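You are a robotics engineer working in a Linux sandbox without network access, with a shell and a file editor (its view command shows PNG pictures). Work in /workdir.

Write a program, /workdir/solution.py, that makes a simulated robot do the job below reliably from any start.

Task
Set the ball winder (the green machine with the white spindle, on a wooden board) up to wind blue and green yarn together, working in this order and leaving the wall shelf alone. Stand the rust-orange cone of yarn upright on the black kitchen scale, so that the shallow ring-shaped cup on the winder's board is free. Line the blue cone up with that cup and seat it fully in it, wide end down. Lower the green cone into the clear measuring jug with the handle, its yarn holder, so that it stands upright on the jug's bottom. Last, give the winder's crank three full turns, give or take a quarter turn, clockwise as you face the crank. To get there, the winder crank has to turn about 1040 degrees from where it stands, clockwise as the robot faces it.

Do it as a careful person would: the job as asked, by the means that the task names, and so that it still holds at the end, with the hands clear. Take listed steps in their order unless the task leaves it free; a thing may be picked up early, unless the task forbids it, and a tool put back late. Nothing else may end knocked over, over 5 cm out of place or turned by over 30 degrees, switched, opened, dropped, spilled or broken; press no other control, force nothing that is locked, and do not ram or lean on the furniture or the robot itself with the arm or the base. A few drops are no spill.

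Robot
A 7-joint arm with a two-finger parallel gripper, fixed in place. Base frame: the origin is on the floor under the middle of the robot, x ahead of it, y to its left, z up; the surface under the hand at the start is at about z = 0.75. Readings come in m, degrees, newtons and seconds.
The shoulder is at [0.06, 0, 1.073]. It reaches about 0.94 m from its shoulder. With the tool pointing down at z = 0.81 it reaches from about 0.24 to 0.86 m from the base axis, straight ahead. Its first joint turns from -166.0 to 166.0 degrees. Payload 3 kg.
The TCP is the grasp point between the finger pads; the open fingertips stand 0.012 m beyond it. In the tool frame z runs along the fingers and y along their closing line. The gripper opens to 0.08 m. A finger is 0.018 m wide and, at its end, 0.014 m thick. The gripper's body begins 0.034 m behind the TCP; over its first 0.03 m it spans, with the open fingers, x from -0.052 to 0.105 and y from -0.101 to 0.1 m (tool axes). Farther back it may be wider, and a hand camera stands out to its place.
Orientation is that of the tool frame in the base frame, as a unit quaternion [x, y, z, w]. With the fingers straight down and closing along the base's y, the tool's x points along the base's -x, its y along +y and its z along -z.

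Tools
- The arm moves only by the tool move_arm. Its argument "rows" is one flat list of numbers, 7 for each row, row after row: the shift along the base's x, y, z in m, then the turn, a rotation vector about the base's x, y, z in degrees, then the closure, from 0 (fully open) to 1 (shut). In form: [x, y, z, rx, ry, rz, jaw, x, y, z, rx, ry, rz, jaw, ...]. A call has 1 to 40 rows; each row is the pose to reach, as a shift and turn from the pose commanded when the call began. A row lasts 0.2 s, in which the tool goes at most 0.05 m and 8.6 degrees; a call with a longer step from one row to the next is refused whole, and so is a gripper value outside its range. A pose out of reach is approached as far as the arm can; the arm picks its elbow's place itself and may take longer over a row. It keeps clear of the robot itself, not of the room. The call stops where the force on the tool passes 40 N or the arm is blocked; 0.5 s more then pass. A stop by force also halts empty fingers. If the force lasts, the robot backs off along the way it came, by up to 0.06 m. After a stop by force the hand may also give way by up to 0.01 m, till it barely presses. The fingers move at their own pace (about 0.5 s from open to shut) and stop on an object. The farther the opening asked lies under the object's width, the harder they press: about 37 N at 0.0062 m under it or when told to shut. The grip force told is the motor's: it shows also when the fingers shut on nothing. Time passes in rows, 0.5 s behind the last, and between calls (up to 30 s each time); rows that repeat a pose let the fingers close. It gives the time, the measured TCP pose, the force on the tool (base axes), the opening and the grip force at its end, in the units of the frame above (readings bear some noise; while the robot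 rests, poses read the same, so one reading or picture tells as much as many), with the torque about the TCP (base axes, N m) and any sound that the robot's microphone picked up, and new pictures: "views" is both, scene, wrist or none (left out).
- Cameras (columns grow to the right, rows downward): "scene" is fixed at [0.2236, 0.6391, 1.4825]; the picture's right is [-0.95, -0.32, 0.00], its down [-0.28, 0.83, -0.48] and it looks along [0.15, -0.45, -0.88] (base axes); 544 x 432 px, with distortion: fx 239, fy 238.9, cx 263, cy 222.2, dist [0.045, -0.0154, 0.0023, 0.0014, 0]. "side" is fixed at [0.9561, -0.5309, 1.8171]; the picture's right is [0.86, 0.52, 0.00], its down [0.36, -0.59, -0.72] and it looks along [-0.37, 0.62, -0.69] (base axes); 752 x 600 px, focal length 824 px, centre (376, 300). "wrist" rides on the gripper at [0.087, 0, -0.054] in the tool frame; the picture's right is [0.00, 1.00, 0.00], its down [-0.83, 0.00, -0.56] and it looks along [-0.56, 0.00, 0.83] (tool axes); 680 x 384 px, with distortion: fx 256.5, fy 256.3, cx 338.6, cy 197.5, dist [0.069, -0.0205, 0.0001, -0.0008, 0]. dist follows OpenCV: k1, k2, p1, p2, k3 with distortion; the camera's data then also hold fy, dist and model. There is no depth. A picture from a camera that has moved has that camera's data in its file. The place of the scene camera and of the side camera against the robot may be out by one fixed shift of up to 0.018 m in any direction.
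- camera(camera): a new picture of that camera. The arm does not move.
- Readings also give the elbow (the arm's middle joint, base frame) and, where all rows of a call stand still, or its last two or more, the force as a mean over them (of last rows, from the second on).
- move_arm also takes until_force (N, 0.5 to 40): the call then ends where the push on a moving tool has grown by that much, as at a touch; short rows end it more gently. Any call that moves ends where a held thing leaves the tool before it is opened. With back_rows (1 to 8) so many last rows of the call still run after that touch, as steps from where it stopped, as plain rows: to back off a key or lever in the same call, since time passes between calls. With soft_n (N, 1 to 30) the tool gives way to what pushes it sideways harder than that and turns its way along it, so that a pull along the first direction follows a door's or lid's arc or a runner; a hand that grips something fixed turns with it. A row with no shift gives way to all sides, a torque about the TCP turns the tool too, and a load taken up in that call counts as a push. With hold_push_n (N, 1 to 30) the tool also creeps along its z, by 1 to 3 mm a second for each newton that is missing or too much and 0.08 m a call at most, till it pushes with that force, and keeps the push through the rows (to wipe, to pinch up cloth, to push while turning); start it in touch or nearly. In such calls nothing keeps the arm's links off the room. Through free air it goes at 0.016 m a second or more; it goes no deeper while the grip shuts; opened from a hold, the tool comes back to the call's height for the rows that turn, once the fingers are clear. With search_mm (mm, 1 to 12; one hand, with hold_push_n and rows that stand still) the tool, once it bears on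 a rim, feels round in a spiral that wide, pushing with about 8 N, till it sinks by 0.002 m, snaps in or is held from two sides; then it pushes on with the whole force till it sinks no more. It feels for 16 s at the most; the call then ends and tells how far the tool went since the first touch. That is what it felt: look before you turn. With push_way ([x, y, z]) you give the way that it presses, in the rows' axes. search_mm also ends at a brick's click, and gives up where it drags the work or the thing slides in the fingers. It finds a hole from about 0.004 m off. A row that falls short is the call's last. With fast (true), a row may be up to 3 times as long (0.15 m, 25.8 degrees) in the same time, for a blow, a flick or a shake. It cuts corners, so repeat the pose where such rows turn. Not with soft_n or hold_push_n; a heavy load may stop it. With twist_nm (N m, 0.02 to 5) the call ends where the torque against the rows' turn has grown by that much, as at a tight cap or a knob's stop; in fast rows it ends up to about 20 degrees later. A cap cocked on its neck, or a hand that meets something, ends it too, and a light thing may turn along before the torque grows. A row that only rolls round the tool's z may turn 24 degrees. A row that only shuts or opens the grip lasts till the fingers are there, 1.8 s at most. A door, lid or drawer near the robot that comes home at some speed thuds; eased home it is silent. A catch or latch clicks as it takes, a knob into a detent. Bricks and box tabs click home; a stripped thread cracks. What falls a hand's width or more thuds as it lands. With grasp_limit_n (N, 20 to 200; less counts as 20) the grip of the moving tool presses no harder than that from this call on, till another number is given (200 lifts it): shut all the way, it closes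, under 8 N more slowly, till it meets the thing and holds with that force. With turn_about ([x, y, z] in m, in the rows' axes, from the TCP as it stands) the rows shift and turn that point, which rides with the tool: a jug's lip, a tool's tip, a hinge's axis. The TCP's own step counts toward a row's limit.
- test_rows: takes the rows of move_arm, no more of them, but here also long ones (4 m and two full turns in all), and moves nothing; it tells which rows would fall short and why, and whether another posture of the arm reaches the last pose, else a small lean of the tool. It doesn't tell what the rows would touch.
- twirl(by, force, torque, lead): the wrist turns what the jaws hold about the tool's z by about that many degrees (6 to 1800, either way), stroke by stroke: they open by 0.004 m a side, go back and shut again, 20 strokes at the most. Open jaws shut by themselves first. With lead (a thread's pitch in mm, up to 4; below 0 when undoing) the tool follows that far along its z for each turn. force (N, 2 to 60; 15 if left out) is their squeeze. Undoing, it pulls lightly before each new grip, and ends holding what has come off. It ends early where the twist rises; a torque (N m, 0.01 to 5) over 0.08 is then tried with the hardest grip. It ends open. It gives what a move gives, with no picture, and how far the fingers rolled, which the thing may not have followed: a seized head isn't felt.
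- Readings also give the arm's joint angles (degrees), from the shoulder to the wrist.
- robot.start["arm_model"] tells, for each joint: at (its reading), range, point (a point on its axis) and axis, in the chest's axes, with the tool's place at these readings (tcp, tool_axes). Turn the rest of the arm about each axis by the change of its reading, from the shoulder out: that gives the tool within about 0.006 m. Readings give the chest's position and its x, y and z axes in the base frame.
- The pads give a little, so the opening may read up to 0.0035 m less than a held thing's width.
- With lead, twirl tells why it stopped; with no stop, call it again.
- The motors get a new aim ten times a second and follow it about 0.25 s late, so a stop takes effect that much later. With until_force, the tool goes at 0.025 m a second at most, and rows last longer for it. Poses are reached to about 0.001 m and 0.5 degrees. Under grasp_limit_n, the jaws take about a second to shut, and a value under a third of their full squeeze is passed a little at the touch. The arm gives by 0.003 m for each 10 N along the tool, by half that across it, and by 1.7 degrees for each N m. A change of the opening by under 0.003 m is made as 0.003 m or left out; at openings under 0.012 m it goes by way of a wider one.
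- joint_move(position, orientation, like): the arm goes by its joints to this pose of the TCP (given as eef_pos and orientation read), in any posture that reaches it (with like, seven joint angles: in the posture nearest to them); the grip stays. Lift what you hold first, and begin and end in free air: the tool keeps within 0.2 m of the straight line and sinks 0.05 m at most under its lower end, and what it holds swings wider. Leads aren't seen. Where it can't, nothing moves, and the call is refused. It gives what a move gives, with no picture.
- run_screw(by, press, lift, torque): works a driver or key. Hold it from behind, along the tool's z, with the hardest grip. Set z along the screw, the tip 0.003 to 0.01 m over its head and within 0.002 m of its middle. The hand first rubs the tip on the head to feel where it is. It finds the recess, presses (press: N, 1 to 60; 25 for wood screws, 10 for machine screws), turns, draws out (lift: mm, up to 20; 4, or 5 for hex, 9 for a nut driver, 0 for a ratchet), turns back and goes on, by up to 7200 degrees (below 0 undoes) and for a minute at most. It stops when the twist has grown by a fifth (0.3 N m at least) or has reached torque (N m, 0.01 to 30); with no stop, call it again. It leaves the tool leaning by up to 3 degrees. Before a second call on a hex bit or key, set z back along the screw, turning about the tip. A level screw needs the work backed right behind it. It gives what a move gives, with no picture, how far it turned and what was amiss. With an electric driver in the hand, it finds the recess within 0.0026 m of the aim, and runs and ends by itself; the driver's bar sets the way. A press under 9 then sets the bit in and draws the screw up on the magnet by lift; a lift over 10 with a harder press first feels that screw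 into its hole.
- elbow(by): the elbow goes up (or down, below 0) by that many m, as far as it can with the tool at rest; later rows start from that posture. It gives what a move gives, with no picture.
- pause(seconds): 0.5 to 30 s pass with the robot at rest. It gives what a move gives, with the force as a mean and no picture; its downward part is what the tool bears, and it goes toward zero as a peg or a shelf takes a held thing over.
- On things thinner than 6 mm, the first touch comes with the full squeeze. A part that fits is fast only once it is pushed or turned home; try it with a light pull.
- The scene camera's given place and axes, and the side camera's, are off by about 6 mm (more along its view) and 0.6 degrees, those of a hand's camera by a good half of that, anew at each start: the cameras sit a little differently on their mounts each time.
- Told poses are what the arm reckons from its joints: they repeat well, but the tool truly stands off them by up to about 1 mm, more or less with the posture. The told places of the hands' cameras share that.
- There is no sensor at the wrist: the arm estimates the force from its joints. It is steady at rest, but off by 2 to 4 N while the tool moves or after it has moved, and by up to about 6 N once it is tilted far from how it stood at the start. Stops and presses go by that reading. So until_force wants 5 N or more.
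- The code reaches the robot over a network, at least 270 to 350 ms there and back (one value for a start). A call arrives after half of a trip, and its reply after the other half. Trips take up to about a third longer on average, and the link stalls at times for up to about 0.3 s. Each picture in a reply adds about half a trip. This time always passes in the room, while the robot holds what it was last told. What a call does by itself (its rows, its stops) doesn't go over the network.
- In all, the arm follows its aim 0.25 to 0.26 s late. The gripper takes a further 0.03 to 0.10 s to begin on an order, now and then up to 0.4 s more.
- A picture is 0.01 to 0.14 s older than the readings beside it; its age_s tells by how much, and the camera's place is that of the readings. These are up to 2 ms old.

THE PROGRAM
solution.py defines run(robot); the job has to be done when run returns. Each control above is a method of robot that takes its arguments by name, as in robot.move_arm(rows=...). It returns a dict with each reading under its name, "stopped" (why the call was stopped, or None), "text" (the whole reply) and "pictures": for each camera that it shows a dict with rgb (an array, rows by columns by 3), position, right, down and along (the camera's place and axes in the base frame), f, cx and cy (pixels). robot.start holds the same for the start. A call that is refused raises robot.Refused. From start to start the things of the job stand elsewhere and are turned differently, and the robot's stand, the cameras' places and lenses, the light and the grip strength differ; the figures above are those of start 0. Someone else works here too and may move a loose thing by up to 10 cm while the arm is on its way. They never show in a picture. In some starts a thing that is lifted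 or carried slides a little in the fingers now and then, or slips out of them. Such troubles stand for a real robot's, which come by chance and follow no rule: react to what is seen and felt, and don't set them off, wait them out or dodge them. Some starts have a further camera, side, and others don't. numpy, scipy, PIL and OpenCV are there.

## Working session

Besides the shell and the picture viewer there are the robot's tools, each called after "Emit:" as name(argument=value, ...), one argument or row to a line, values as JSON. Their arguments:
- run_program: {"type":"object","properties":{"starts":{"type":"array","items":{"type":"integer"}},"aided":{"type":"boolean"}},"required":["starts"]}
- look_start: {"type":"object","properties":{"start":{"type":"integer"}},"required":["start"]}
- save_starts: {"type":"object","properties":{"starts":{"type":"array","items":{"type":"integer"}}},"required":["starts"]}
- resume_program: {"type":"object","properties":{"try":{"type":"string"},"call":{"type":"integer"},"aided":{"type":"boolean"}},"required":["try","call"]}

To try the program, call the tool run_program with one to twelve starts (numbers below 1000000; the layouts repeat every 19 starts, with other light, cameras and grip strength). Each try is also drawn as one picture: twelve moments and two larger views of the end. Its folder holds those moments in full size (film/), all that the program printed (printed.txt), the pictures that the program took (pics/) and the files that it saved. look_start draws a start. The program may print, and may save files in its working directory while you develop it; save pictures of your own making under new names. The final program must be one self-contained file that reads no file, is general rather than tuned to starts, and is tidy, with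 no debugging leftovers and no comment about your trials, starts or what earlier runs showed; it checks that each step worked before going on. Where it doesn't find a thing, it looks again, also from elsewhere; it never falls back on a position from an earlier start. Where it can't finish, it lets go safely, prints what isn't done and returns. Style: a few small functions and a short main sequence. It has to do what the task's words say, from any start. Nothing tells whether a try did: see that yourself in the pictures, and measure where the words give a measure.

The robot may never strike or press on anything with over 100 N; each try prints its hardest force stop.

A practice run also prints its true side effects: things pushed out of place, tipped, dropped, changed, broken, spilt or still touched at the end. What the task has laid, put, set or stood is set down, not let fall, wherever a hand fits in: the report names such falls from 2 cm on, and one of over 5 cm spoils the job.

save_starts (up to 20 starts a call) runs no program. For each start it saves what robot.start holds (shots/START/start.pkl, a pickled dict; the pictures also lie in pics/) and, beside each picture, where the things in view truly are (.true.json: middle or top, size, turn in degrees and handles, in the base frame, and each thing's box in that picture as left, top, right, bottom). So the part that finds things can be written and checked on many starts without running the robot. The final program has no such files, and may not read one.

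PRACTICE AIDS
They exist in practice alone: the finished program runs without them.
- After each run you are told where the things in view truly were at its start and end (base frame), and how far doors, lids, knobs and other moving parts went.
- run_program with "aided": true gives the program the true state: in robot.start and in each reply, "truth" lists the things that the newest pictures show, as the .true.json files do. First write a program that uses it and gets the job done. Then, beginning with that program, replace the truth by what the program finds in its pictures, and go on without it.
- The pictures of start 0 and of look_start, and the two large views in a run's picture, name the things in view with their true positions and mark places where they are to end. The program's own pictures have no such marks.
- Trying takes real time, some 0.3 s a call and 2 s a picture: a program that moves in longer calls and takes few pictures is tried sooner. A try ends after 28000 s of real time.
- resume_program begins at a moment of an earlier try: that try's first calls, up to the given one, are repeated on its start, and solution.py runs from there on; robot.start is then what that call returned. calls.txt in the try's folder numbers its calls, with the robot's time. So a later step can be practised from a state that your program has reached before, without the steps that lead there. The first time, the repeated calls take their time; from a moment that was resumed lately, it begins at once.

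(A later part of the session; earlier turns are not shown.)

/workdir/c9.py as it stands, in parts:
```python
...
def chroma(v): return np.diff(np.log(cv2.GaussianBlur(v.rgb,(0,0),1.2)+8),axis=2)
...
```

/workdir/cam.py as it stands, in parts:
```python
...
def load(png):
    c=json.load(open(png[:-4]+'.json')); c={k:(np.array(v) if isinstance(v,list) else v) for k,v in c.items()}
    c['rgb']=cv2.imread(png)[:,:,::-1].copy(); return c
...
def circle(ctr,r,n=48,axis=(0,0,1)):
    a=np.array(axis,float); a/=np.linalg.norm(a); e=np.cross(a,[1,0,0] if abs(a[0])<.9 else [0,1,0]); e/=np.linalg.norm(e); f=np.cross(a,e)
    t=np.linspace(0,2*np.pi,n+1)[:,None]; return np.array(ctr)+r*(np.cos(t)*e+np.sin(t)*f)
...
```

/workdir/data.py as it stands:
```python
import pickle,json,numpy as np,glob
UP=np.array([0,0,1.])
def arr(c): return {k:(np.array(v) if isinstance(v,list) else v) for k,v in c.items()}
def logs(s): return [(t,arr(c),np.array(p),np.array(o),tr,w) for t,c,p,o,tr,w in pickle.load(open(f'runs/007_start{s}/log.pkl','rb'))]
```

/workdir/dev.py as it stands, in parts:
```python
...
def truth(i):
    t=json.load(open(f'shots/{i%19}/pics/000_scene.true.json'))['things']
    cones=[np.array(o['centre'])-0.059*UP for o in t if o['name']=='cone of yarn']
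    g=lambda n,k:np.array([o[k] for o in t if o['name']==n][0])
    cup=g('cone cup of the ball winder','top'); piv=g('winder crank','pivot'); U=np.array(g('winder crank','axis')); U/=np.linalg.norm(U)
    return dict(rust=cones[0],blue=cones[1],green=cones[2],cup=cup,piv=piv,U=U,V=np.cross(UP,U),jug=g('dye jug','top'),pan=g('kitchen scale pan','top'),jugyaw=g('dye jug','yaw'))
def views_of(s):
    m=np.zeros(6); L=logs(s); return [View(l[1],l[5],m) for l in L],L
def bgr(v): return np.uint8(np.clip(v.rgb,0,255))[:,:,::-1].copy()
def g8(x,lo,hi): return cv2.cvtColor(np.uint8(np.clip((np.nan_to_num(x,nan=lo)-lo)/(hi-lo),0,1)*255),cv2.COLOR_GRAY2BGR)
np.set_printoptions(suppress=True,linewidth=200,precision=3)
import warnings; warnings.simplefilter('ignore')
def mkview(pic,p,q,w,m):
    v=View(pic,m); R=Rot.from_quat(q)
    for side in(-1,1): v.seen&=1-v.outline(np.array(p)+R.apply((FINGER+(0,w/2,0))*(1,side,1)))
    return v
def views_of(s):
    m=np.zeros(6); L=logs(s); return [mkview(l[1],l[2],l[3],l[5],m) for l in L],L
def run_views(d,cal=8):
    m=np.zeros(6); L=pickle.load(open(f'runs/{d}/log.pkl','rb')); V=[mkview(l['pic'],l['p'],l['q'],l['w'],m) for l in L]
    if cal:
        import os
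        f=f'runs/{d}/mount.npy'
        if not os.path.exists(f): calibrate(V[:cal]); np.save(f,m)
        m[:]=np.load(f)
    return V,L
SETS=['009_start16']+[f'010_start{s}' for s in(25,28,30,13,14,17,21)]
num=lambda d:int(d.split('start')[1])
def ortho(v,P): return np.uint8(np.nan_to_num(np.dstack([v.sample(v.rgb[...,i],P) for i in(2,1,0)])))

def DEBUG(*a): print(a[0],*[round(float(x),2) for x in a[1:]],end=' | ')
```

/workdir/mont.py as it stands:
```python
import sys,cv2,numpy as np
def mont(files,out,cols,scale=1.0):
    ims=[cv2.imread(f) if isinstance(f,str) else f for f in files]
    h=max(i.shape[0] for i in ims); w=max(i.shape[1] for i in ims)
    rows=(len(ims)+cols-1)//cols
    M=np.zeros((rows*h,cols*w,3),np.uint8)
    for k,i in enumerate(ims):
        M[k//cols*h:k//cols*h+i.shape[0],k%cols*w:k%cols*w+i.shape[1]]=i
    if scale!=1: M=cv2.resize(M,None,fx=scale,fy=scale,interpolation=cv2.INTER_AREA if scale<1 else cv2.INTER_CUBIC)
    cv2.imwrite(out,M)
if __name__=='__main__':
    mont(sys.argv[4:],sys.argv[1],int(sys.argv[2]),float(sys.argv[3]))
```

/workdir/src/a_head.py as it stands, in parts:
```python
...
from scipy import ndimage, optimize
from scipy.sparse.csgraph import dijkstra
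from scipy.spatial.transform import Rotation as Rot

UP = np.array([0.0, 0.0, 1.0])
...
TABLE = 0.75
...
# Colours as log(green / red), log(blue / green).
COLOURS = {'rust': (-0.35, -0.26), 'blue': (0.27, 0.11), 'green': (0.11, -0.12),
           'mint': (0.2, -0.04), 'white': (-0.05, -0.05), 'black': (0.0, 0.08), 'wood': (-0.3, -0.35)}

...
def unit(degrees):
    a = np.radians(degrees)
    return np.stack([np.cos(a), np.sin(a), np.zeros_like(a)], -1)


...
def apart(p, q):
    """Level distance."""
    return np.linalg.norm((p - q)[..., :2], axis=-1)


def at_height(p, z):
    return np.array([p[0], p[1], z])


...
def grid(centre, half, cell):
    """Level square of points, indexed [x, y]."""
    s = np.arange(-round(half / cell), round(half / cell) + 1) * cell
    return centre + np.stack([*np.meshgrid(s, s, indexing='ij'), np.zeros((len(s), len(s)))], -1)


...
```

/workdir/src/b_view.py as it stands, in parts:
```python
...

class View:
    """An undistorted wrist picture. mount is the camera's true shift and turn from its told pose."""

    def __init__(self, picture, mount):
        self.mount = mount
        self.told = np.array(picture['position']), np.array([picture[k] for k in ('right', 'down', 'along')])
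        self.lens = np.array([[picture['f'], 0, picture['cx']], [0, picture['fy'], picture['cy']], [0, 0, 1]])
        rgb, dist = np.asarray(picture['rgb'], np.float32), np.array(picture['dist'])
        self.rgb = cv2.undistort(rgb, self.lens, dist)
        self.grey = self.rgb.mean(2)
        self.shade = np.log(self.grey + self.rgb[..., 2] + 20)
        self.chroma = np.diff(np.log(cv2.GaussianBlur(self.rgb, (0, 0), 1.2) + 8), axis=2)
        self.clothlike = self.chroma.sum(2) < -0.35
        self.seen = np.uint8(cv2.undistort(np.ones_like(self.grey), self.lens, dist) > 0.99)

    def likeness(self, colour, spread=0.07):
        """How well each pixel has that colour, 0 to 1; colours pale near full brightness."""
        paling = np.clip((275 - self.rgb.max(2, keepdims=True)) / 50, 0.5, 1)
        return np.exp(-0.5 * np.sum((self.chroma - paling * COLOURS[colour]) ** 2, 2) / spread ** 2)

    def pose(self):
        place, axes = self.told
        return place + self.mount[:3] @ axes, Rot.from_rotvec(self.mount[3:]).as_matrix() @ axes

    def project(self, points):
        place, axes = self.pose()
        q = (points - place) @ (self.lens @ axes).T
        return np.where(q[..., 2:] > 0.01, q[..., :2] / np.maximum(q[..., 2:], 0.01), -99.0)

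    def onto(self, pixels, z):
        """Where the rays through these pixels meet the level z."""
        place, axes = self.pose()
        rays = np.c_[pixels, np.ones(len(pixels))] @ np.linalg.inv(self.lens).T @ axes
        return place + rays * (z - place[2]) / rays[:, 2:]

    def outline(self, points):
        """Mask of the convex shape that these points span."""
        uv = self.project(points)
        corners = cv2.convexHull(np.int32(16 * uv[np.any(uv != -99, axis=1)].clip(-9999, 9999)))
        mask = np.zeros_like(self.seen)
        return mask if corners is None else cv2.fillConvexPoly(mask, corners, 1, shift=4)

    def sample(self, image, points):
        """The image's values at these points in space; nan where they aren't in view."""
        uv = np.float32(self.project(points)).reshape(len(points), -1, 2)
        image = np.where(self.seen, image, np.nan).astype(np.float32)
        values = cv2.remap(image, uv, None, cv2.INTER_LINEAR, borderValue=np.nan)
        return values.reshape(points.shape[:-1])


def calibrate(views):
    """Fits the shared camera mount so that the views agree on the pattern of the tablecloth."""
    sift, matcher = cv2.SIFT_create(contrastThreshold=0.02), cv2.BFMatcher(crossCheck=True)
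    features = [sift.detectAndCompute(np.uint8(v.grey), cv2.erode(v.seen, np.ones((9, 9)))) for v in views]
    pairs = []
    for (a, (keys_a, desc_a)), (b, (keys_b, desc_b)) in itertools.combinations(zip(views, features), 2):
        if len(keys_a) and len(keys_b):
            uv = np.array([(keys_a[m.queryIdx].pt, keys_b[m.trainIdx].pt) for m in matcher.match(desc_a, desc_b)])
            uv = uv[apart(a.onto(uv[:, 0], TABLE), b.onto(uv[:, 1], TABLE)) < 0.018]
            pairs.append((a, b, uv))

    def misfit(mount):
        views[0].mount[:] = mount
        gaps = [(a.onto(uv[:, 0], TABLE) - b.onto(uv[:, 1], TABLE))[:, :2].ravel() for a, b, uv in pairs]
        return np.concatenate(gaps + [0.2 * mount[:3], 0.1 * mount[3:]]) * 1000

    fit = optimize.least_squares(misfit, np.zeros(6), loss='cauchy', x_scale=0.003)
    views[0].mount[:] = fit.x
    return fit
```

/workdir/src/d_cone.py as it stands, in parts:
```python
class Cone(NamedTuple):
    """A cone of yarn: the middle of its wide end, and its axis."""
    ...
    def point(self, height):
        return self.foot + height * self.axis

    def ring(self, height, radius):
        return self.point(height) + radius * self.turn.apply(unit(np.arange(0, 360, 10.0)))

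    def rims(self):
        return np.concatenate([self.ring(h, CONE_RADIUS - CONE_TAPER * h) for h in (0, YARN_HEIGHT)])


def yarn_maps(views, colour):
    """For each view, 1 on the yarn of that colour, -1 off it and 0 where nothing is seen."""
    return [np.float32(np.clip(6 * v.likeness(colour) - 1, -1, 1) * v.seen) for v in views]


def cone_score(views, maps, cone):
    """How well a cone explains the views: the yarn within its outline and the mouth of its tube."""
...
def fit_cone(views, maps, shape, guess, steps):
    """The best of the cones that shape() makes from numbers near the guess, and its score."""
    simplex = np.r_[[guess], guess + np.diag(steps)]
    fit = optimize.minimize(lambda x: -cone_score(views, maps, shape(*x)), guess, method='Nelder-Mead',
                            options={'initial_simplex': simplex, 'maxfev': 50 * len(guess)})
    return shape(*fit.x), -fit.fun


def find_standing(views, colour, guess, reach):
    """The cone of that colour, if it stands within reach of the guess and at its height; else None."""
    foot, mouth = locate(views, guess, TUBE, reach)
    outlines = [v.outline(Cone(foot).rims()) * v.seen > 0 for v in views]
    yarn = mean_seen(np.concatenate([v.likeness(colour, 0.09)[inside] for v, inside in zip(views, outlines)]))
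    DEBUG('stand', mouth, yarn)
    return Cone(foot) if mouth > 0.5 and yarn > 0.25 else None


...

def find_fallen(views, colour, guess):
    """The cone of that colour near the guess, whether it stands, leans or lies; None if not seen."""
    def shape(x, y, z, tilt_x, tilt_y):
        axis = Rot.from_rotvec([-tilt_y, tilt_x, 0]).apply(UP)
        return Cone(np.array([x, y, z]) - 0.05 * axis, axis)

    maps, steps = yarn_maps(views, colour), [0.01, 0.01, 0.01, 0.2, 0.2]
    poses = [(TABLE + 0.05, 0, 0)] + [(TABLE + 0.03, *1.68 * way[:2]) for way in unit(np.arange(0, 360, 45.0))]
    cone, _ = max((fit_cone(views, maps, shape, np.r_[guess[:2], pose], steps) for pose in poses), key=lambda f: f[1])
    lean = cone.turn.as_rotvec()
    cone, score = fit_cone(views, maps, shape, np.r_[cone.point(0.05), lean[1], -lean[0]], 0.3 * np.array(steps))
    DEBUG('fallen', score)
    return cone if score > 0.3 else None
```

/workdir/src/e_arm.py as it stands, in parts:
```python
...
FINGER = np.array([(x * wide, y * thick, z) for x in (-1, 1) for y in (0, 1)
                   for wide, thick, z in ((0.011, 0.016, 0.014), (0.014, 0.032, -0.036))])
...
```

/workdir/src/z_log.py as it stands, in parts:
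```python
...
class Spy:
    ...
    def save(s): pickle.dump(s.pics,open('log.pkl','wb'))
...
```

View /workdir/v/a.png

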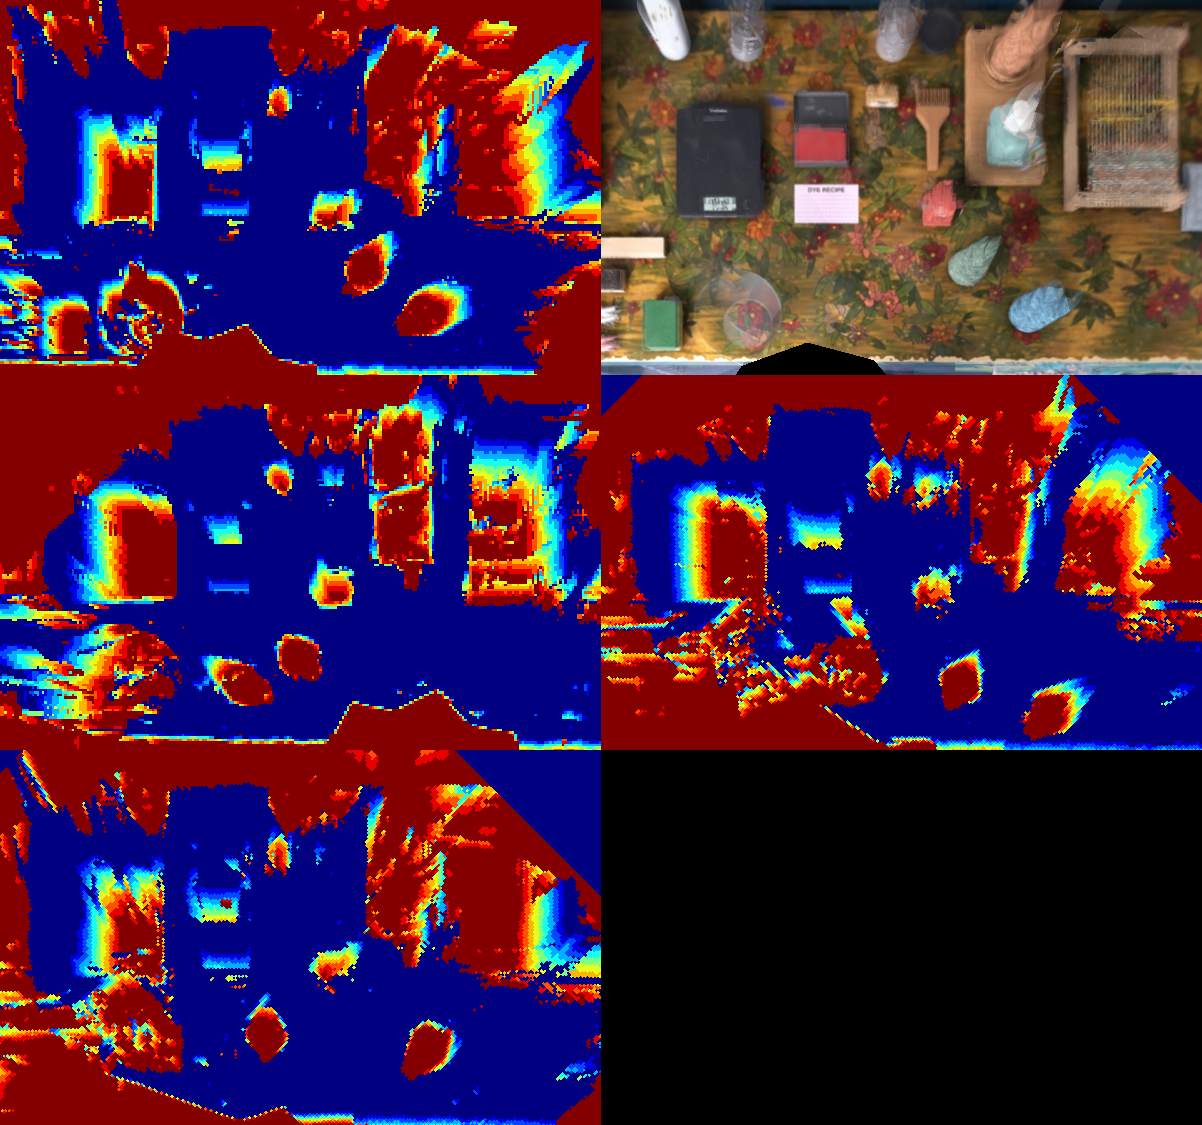

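```bash
cd /workdir; python3 - <<'E'
s=open('src/b_view.py').read()
s=s.replace('''class View:
    """An undistorted wrist picture. mount is the camera's true shift and turn from its told pose."""

    def __init__(self, picture, mount):
        self.mount = mount
''','''class Camera:
    """How the wrist camera differs from its data: a shift and turn on its mount, and a colour cast."""

    def __init__(self):
        self.mount, self.cast = np.zeros(6), np.zeros(2)

    def balance(self, views):
        """Takes the colour cast from the tablecloth."""
        self.cast = np.median(np.concatenate([v.chroma[v.clothlike] for v in views]), 0) - COLOURS['cloth']

    def calibrate(self, views):
        """Fits the mount so that the views agree on the pattern of the tablecloth."""
        sift, matcher, pairs = cv2.SIFT_create(contrastThreshold=0.02), cv2.BFMatcher(crossCheck=True), []
        features = [sift.detectAndCompute(np.uint8(v.grey), cv2.erode(v.seen, np.ones((9, 9)))) for v in views]
        for (a, (keys_a, marks_a)), (b, (keys_b, marks_b)) in itertools.combinations(zip(views, features), 2):
            if len(keys_a) and len(keys_b):
                uv = np.array([(keys_a[m.queryIdx].pt, keys_b[m.trainIdx].pt) for m in matcher.match(marks_a, marks_b)])
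                pairs.append((a, b, uv[apart(a.onto(uv[:, 0]), b.onto(uv[:, 1])) < 0.018]))

        def misfit(mount):
            self.mount = mount
            gaps = [(a.onto(uv[:, 0]) - b.onto(uv[:, 1]))[:, :2].ravel() for a, b, uv in pairs]
            return np.concatenate(gaps + [0.2 * mount[:3], 0.1 * mount[3:]]) * 1000

        self.mount = optimize.least_squares(misfit, np.zeros(6), loss='cauchy', x_scale=0.003).x


class View:
    """An undistorted picture of the wrist camera."""

    def __init__(self, picture, camera):
        self.camera = camera
''')
s=s[:s.index('\n\ndef calibrate')]
s=s.replace("self.chroma.sum(2) < -0.35","self.chroma.sum(2) < -0.5")
s=s.replace("return np.exp(-0.5 * np.sum((self.chroma - paling * COLOURS[colour]) ** 2, 2) / spread ** 2)","""off = self.chroma - paling * (COLOURS[colour] + self.camera.cast)
        return np.exp(-0.5 * np.sum(off ** 2, 2) / spread ** 2) * (self.grey < 100 if colour == 'black' else 1)""")
s=s.replace("""        place, axes = self.told
        return place + self.mount[:3] @ axes, Rot.from_rotvec(self.mount[3:]).as_matrix() @ axes""","""        (place, axes), mount = self.told, self.camera.mount
        return place + mount[:3] @ axes, Rot.from_rotvec(mount[3:]).as_matrix() @ axes""")
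s=s.replace("def onto(self, pixels, z):","def onto(self, pixels):").replace("meet the level z.","meet the table.").replace("rays * (z - place[2])","rays * (TABLE - place[2])")
s=s.replace('''    def sample(self''','''    def hide(self, points):
        self.seen &= 1 - self.outline(points)

    def sample(self''')
open('src/b_view.py','w').write(s)
s=open('src/a_head.py').read()
s=s.replace("'wood': (-0.3, -0.35)}","'wood': (-0.3, -0.35), 'cloth': (-0.28, -0.56)}").replace("from scipy.sparse.csgraph import dijkstra\n","")
open('src/a_head.py','w').write(s)
s=open('dev.py').read()
s=s[:s.index('def views_of')]+'''def bgr(v): return np.uint8(np.clip(v.rgb,0,255))[:,:,::-1].copy()
def g8(x,lo,hi): return cv2.cvtColor(np.uint8(np.clip((np.nan_to_num(x,nan=lo)-lo)/(hi-lo),0,1)*255),cv2.COLOR_GRAY2BGR)
np.set_printoptions(suppress=True,linewidth=200,precision=3,legacy='1.25')
import warnings,os; warnings.simplefilter('ignore')
def mkview(l,cam):
    v=View(l['pic'],cam); R=Rot.from_quat(l['q'])
    for side in(-1,1): v.hide(np.array(l['p'])+R.apply((FINGER+(0,l['w']/2,0))*(1,side,1)))
    return v
def run_views(d,cal=8):
    cam=Camera(); L=pickle.load(open(f'runs/{d}/log.pkl','rb'))
    if d[:3]=='007':
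        L=[dict(tag=t,pic=c,p=p,q=o,truth=tr,w=w) for t,c,p,o,tr,w in L]; cal=9
    V=[mkview(l,cam) for l in L]; cam.balance(V[:5])
    f=f'runs/{d}/mount.npy'
    if not os.path.exists(f): cam.calibrate(V[:cal]); np.save(f,cam.mount)
    cam.mount=np.load(f)
    return V,L
def true_cones(l):
    out=[]
    for o in l['truth'] or []:
        if o['name']=='cone of yarn' and o['centre'][2]<1.2: out.append(o)
    return out
'''+s[s.index('SETS='):]
open('dev.py','w').write(s)
E
cat > c13.py <<'E'
from dev import *
R=[]
for d in SETS+[f'007_start{s}' for s in range(6)]:
    V,L=run_views(d); S=truth(num(d)); sp=at_height(S['piv']+.061*S['U'],TABLE); V=V[:5]; cast=V[0].camera.cast
    col=lambda P:[np.nanmedian(np.concatenate([v.sample(v.chroma[...,i],P).ravel() for v in V]))-cast[i] for i in(0,1)]
    h=np.linspace(.02,.08,20)[:,None]*UP
    R.append([cast,col(grid(S['pan'],.04,.004)),col(sp+.067*UP+.035*unit(np.arange(0,360,10.))),col(S['blue']+h),col(S['green']+h),col(S['rust']+h)])
R=np.array(R); print(R.mean(0)); print(R.std(0))
V,L=run_views('007_start3'); print(true_cones(L[19]))
E
python3 c13.py
```

```text
[[ 0.016  0.026]
 [-0.011  0.053]
 [-0.043 -0.061]
 [ 0.252  0.079]
 [ 0.089 -0.134]
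 [   nan    nan]]
[[0.021 0.022]
 [0.012 0.016]
 [0.011 0.008]
 [0.031 0.024]
 [0.028 0.011]
 [  nan   nan]]
[{'name': 'cone of yarn', 'centre': [0.336, 0.665, 0.827], 'size': [0.072, 0.072, 0.118], 'yaw': -5.0, 'tilt': 0, 'foot_top_z': [0.768, 0.886]}, {'name': 'cone of yarn', 'centre': [0.538, 0.164, 0.809], 'size': [0.072, 0.072, 0.118], 'yaw': 79.0, 'tilt': 0, 'foot_top_z': [0.75, 0.868]}, {'name': 'cone of yarn', 'centre': [0.296, 0.212, 0.809], 'size': [0.072, 0.072, 0.118], 'yaw': -111.0, 'tilt': 0, 'foot_top_z': [0.75, 0.868]}]
```

```bash
cd /workdir; sed -i "s/'cloth': (-0.28, -0.56)/'cloth': (-0.265, -0.535)/; s/'white': (-0.05, -0.05)/'white': (-0.04, -0.045)/; s/'green': (0.11, -0.12)/'green': (0.11, -0.11)/" src/a_head.py; cat > c15.py <<'E'
from dev import *
ims=[]
for s in range(6):
    V,L=run_views(f'007_start{s}')
    for v,l in zip(V,L):
        t=l['tag'].split()
        if len(t)<2 or t[0] not in('hover','at','grip','above','low','done') : continue
        if s>1 and t[0] in('low','hover'): continue
        cs=true_cones(l)
        if not cs: continue
        o=min(cs,key=lambda o:apart(np.array(o['centre']),l['p'])); c=Cone(np.array(o['centre'])-.059*UP); R=Rot.from_quat(l['q'])
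        maps=yarn_maps([v],t[1]); t0=time.time()
        if t[0] in('grip','above','low'):
            X=np.cross(R.apply([0,1,0]),UP)
            def shape(x,z,a):
                ax=UP*np.cos(a)+X*np.sin(a); return Cone(c.point(.1)+x*X+z*UP-.1*ax,ax)
            f,sc=fit_cone([v],maps,shape,np.array([.002,-.004,.05]),[.004,.004,.06]); e=(f.foot-c.foot)*1000
            print(s,l['tag'].ljust(12),f"x{e@X:5.1f} z{e[2]:5.1f} a{np.degrees(np.arcsin(f.axis@X)):5.1f} true{o['tilt']} sc {sc:.2f} {cone_score([v],maps,c):.2f} w {l['w']}",end='   |  ')
        else:
            f,sc=fit_cone([v],maps,lambda x,y:Cone(c.foot+[x,y,0]),np.array([.003,-.003]),[.004,.004]); e=(f.foot-c.foot)*1000
            print(s,l['tag'].ljust(12),e[:2].round(1),f"sc {sc:.2f} {cone_score([v],maps,c):.2f}",end='   |  ')
        if t[0]=='done': print()
        if s==1 and t[0] in('at','above','low','done'):
            im=bgr(v); im[maps[0]>0]=im[maps[0]>0]//2+np.uint8([0,0,120]); cv2.drawContours(im,cv2.findContours(v.outline(f.rims()),0,2)[0],-1,(0,255,0),1)
            for p in v.project(f.ring(.118,.0093)): cv2.circle(im,tuple(p.astype(int)),1,(0,255,255),-1)
            ims.append(im)
mont(ims,'v/a.png',4,.55)
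E
python3 c15.py
```

```text
0 hover rust   [-0.7 -0.8] sc 0.50 0.49   |  0 at rust      [8.5 7.7] sc 0.35 0.34   |  0 grip rust    x-43.5 z -6.7 a 22.8 true0 sc 0.44 0.26 w 0.0535   |  0 above rust   x -1.0 z -0.7 a -0.5 true0 sc 0.34 0.33 w 0.0535   |  0 low rust     x -1.4 z -1.4 a  0.6 true0 sc 0.35 0.34 w 0.0535   |  0 done rust    [0.9 0.1] sc 0.54 0.53   |  
0 hover blue   [ 1.3 -0.8] sc 0.39 0.38   |  0 at blue      [-1.3 -1.1] sc 0.54 0.51   |  0 hover blue   [0.5 0. ] sc 0.40 0.39   |  0 at blue      [-2.5  0. ] sc 0.33 0.30   |  0 grip blue    x -2.3 z  2.4 a -0.1 true0 sc 0.23 0.21 w 0.0535   |  0 above blue   x  0.5 z  6.0 a -1.7 true0 sc 0.23 0.22 w 0.0535   |  0 low blue     x -2.5 z -1.9 a  2.4 true0 sc 0.13 0.21 w 0.0535   |  0 done blue    [ 0.5 -0.3] sc 0.41 0.40   |  
0 hover green  [ 0.6 -0.1] sc 0.54 0.53   |  0 at green     [0.8 0.2] sc 0.54 0.53   |  0 grip green   x -0.7 z -2.0 a  1.6 true0 sc 0.55 0.54 w 0.0   |  0 above green  x  1.0 z -3.9 a  2.9 true0 sc 0.00 0.00 w 0.0   |  1 hover rust   [2.2 0.4] sc 0.48 0.48   |  1 at rust      [1.7 0.3] sc 0.34 0.34   |  1 grip rust    x-34.5 z 18.1 a 19.8 true1 sc 0.45 0.30 w 0.0468   |  1 above rust   x 33.2 z  3.3 a-11.4 true11 sc 0.48 0.31 w 0.0134   |  1 low rust     x -3.0 z -3.9 a  2.9 true0 sc 0.00 0.00 w 0.0   |  1 done rust    [ 3. -3.] sc 0.00 0.00   |  
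1 hover blue   [ 0.8 -1.3] sc 0.41 0.39   |  1 at blue      [-1.1  0.1] sc 0.37 0.36   |  1 grip blue    x -1.3 z -0.6 a  0.3 true0 sc 0.29 0.28 w 0.0535   |  1 above blue   x -0.5 z  0.5 a -0.5 true0 sc 0.29 0.29 w 0.0535   |  1 low blue     x-12.1 z-13.8 a  7.4 true11 sc 0.45 0.39 w 0.0535   |  1 done blue    [ 1.1 -3. ] sc 0.65 0.60   |  
1 hover green  [-0.5 -1.1] sc 0.70 0.69   |  1 at green     [0.  0.8] sc 0.93 0.93   |  1 grip green   x  4.9 z-20.2 a 18.7 true0 sc 1.18 0.86 w 0.049   |  1 above green  x  3.8 z-20.2 a 18.5 true0 sc 1.18 0.89 w 0.049   |  1 low green    x 15.3 z-25.4 a 17.0 true0 sc 1.15 0.87 w 0.049   |  1 done green   [1.2 1. ] sc 0.80 0.77   |  
2 at rust      [ 22.7 -13.9] sc 0.52 0.32   |  2 grip rust    x-35.6 z  2.2 a 17.2 true0 sc 0.41 0.28 w 0.0538   |  2 above rust   x  0.7 z  3.0 a -0.6 true0 sc 0.45 0.43 w 0.0538   |  2 done rust    [0.7 0.3] sc 0.58 0.57   |  
2 at blue      [-0.8 -0. ] sc 0.40 0.39   |  2 at blue      [ 0.1 -0.3] sc 0.32 0.31   |  2 grip blue    x -1.2 z  3.4 a -0.1 true0 sc 0.30 0.28 w 0.0545   |  2 above blue   x -0.2 z -1.3 a  0.4 true1 sc 0.24 0.22 w 0.0545   |  2 done blue    [0.4 0.1] sc 0.43 0.42   |  
2 at green     [-1.3  1.1] sc 0.94 0.88   |  2 grip green   x  9.7 z-29.5 a 19.9 true0 sc 1.19 0.87 w 0.0495   |  2 above green  x  4.3 z-26.8 a 20.3 true1 sc 1.16 0.91 w 0.0495   |  2 done green   [-0.8  1.9] sc 0.76 0.73   |  
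3 at rust      [ 20.6 -27.6] sc 0.44 0.30   |  3 grip rust    x-30.9 z 12.7 a 14.7 true0 sc 0.43 0.25 w 0.054   |  3 above rust   x -1.1 z  3.9 a -0.0 true0 sc 0.34 0.32 w 0.053   |  3 done rust    [0.6 1.1] sc 0.48 0.46   |  
3 at blue      [-1.2  0.7] sc 0.30 0.24   |  3 grip blue    x  1.2 z  4.0 a -0.9 true0 sc 0.26 0.23 w 0.0533   |  3 above blue   x-23.7 z-634.3 a 17.6 true0 sc 0.93 0.14 w 0.0   |  3 at green     [-1.   2.9] sc 0.50 0.47   |  3 grip green   x  0.6 z -1.5 a -0.1 true0 sc 0.47 0.47 w 0.0   |  3 above green  x -0.2 z -5.8 a  1.3 true0 sc 0.48 0.46 w 0.0   |  4 at rust      [10.1 -2.1] sc 0.25 0.27   |  4 grip rust    x-38.5 z  3.4 a 17.8 true0 sc 0.37 0.23 w 0.0537   |  4 above rust   x -1.3 z  2.5 a -0.4 true0 sc 0.27 0.25 w 0.0537   |  4 done rust    [ 0.9 -0.3] sc 0.49 0.48   |  
4 at blue      [-0.5 -1.3] sc 0.38 0.38   |  4 grip blue    x-39.5 z-599.7 a 23.3 true0 sc 1.05 0.17 w 0.0   |  4 above blue   x -3.0 z -3.9 a  2.9 true0 sc 0.00 0.00 w 0.0   |  4 at green     [-0.9 -1.1] sc 0.76 0.75   |  4 grip green   x  0.1 z -7.7 a  2.1 true0 sc 0.77 0.75 w 0.0   |  4 above green  x -1.7 z -7.4 a  0.5 true0 sc 0.02 0.01 w 0.0   |  5 at rust      [26.4  7.6] sc 0.59 0.33   |  5 grip rust    x-39.3 z -3.3 a 19.0 true0 sc 0.49 0.24 w 0.0536   |  5 above rust   x -2.7 z -1.2 a  3.0 true0 sc 0.25 0.21 w 0.0536   |  5 done rust    [0.2 1.8] sc 0.40 0.39   |  
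5 at blue      [ 0.1 -1.5] sc 0.37 0.36   |  5 grip blue    x -1.0 z  0.6 a -0.3 true0 sc 0.29 0.28 w 0.054   |  5 above blue   x -0.3 z  1.8 a -1.2 true0 sc 0.27 0.24 w 0.054   |  5 done blue    [-0.1  2. ] sc 0.45 0.40   |  
5 at green     [-1.7  1.6] sc 0.92 0.84   |  5 grip green   x 14.2 z-26.8 a 17.6 true0 sc 1.15 0.83 w 0.049   |  5 above green  x  7.4 z-33.2 a 48.1 true0 sc 1.27 0.86 w 0.049   |  5 done green   [-2.6  2. ] sc 0.83 0.64   |  
```

View /workdir/v/a.png

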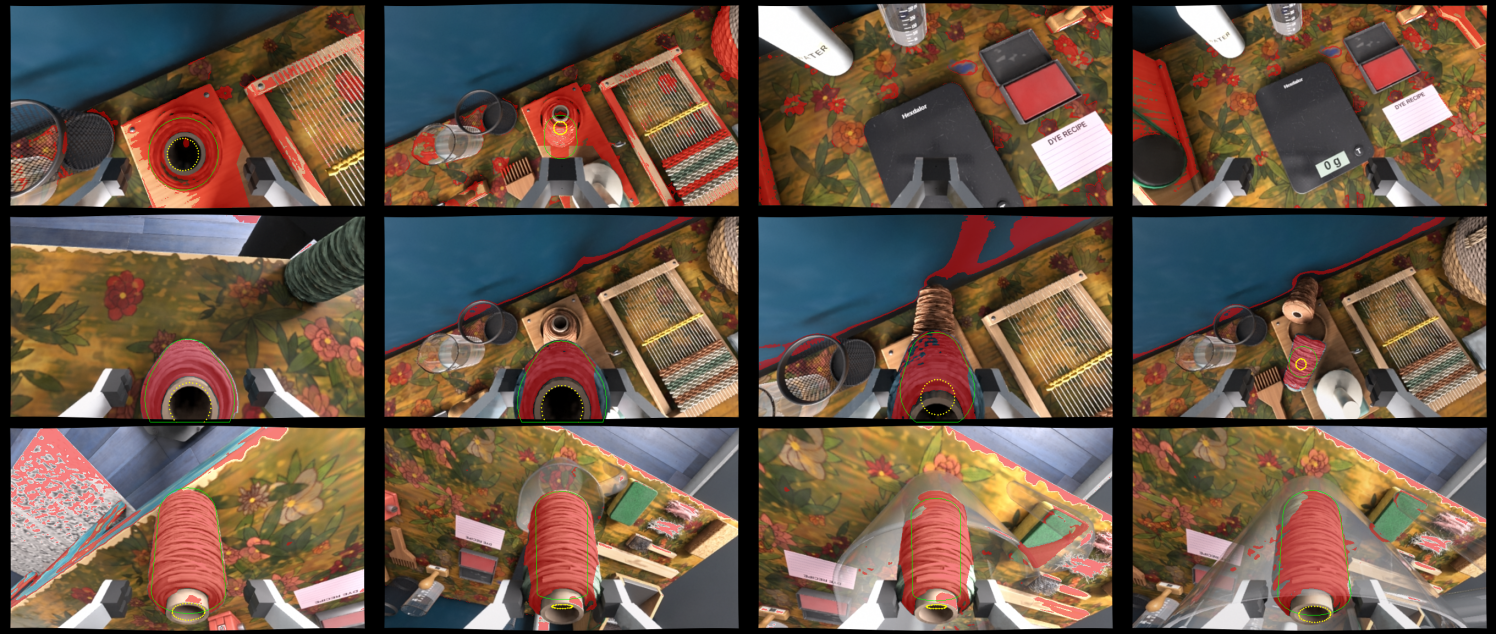

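```bash
cd /workdir; python3 - <<'E'
s=open('src/d_cone.py').read()
a=s.index('def yarn_maps'); b=s.index('def find_standing'); c=s.index('def find_fallen')
s=s[:a]+s[b:c]+'''def find_fallen(views, colour, guess):
    """The cone whose outline best covers the yarn near the guess, whether it stands, leans or lies; or None."""
    def shape(x):
        axis = Rot.from_rotvec([-x[4], x[3], 0]).apply(UP)
        return Cone(x[:3] - 0.05 * axis, axis)

    def misfit(x):
        rims = shape(x).rims()
        return -np.mean([np.vdot(image, v.outline(rims)) for v, image in zip(views, yarn)])

    def fit(x, steps, tries):
        options = {'initial_simplex': np.r_[[x], x + np.diag(steps)], 'maxfev': tries}
        return optimize.minimize(misfit, x, method='Nelder-Mead', options=options)

    areas = [0.006 * (v.lens[0, 0] / np.linalg.norm(v.pose()[0] - guess)) ** 2 for v in views]
    yarn = [np.clip(6 * v.likeness(colour) - 1, -1, 1) * v.seen / area for v, area in zip(views, areas)]
    poses = [(TABLE + 0.05, 0, 0)] + [(TABLE + 0.03, *1.68 * way[:2]) for way in unit(np.arange(0, 360, 45.0))]
    steps = np.array([0.01, 0.01, 0.01, 0.2, 0.2])
    rough = min((fit(np.r_[guess[:2], pose], steps, 120) for pose in poses), key=lambda f: f.fun)
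    fine = fit(rough.x, steps / 2, 300)
    DEBUG('fallen', -fine.fun)
    return shape(fine.x) if fine.fun < -0.3 else None
'''
open('src/d_cone.py','w').write(s)
E
cat > c15.py <<'E'
from dev import *
ims=[]
for s in range(6):
    V,L=run_views(f'007_start{s}')
    for v,l in zip(V,L):
        t=l['tag'].split()
        if len(t)<2 or t[0] not in('hover','at','done','lost') : continue
        cs=true_cones(l)
        if t[0]=='lost':
            if t[1]=='blue': print('\nlost',s,[(o['centre'],o['tilt']) for o in cs],l['p'])
            continue
        if not cs: continue
        o=min(cs,key=lambda o:apart(np.array(o['centre']),l['p'])); c=Cone(np.array(o['centre'])-.059*UP)
        print(s,l['tag'],end=' '); f=find_standing([v],t[1],c.foot+[.003,.002,0],.012); print(f and ((f.foot-c.foot)*1000)[:2].round(1),end=' ; ')
        if t[0]=='done': print()
E
python3 c15.py; ls runs/004_start17/pics | tail -8;  grep -n "96" runs/00[2-5]*/printed.txt | cut -c1-200 | grep cone | tail -4
```

```text
0 hover rust stand 0.83 0.63 | [-0.5  0.5] ; 0 at rust stand 0.78 0.58 | [1.3 1.2] ; 0 done rust stand 0.83 0.63 | [-0.5 -0.8] ; 
0 hover blue stand 0.83 0.62 | [ 0.2 -0.5] ; 0 at blue stand 0.72 0.63 | [-2.  0.] ; 0 hover blue stand 0.83 0.64 | [-0.2 -0.3] ; 0 at blue stand 0.79 0.57 | [-2.   0.3] ; 0 done blue stand 0.83 0.56 | [-1.   0.5] ; 
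0 hover green stand 0.83 0.72 | [0.5 0. ] ; 0 at green stand 0.83 0.71 | [-1.3  0. ] ; 1 hover rust stand 0.83 0.61 | [ 0.5 -0.8] ; 1 at rust stand 0.83 0.53 | [ 1.  -0.5] ; 1 done rust stand 0.0 0.0 | None ; 
1 hover blue stand 0.83 0.64 | [ 0.  -1.2] ; 1 at blue stand 0.77 0.6 | [-0.8  0. ] ; 1 done blue stand 0.25 0.73 | None ; 
1 hover green stand 0.8 0.75 | [-0.5  2. ] ; 1 at green stand 0.55 0.83 | [0.5 1.5] ; 1 done green stand 0.74 0.61 | [0.2 1.3] ; 
2 hover rust stand 0.83 0.62 | [-1.5 -1.8] ; 2 at rust stand 0.83 0.54 | [-0.5 -1.3] ; 2 done rust stand 0.83 0.64 | [-0.5 -0.5] ; 
2 hover blue stand 0.83 0.6 | [-0.7 -0.3] ; 2 at blue stand 0.83 0.6 | [-1.5  1.3] ; 2 hover blue stand 0.83 0.59 | [-0.7  0.3] ; 2 at blue stand 0.83 0.55 | [-0.5 -0.3] ; 2 done blue stand 0.83 0.57 | [-1.   0.3] ; 
2 hover green stand 0.83 0.75 | [-2.   0.5] ; 2 at green stand 0.74 0.82 | [-2.5  1. ] ; 2 done green stand 0.81 0.67 | [-1.3  1.8] ; 
3 hover rust stand 0.83 0.61 | [-1.5  0.3] ; 3 at rust stand 0.83 0.54 | [-1.2  0.3] ; 3 done rust stand 0.83 0.57 | [-1.3  0.5] ; 
3 hover blue stand 0.83 0.63 | [-1.5  1.8] ; 3 at blue stand 0.82 0.56 | [-1.5  0.5] ; 
lost 3 [([0.336, 0.665, 0.827], 0), ([0.538, 0.164, 0.809], 0), ([0.296, 0.212, 0.809], 0)] [0.5343, 0.1611, 0.9529]

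lost 3 [([0.336, 0.665, 0.827], 0), ([0.538, 0.164, 0.809], 0), ([0.296, 0.212, 0.809], 0)] [0.5343, 0.1611, 0.9529]
3 hover green stand 0.83 0.7 | [-1.3  1.8] ; 3 at green stand 0.83 0.66 | [-1.7  1.3] ; 4 hover rust stand 0.83 0.62 | [ 0.5 -1.2] ; 4 at rust stand 0.83 0.5 | [ 1.5 -1. ] ; 4 done rust stand 0.83 0.61 | [ 0.  -1.5] ; 
4 hover blue stand 0.83 0.6 | [-0.2 -1.5] ; 4 at blue stand 0.83 0.59 | [-0.5 -1. ] ; 
lost 4 [([0.267, 0.735, 0.827], 0), ([0.532, 0.221, 0.809], 0), ([0.112, 0.357, 0.809], 0)] [0.7275, 0.4248, 1.0763]

lost 4 [([0.267, 0.735, 0.827], 0), ([0.532, 0.221, 0.809], 0), ([0.112, 0.357, 0.809], 0)] [0.7275, 0.4248, 1.0763]
4 hover green stand 0.83 0.72 | [-1.  -0.5] ; 4 at green stand 0.78 0.75 | [-1.3 -1. ] ; 5 hover rust stand 0.83 0.61 | [-0.5  1.8] ; 5 at rust stand 0.77 0.58 | [1.5 2.5] ; 5 done rust stand 0.83 0.56 | [-1.   0.5] ; 
5 hover blue stand 0.83 0.64 | [0.  0.8] ; 5 at blue stand 0.77 0.57 | [ 0.  -0.8] ; 5 done blue stand 0.83 0.63 | [-0.5  1.8] ; 
5 hover green stand 0.76 0.77 | [-2.   0.8] ; 5 at green stand 0.51 0.84 | [-3.5  1.8] ; 5 done green stand 0.7 0.62 | [-2.8  1.5] ; 
045_wrist.json
045_wrist.png
048_wrist.json
048_wrist.png
050_wrist.json
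050_wrist.png
052_wrist.json
052_wrist.png
runs/004_start17/printed.txt:2:      cone [0.196, 0.876, 0.827] 0      cone [0.218, 0.389, 0.959] 1      cone [0.292, 0.518, 0.809] 0      crank 40.0 [[0.543, 0.396, 0.837]]
runs/004_start17/printed.txt:4:      cone [0.196, 0.876, 0.827] 0      cone [0.274, 0.41, 0.961] 0      cone [0.292, 0.518, 0.809] 0      crank 40.0 [[0.543, 0.396, 0.837]]
runs/004_start17/printed.txt:6:      cone [0.196, 0.876, 0.827] 0      cone [0.329, 0.431, 0.963] 1      cone [0.292, 0.518, 0.809] 0      crank 40.0 [[0.543, 0.396, 0.837]]
runs/004_start17/printed.txt:22:      cone [0.196, 0.876, 0.827] 0      cone [0.424, 0.365, 0.779] 96      cone [0.292, 0.518, 0.809] 0      crank 40.0 [[0.543, 0.396, 0.837]]
```

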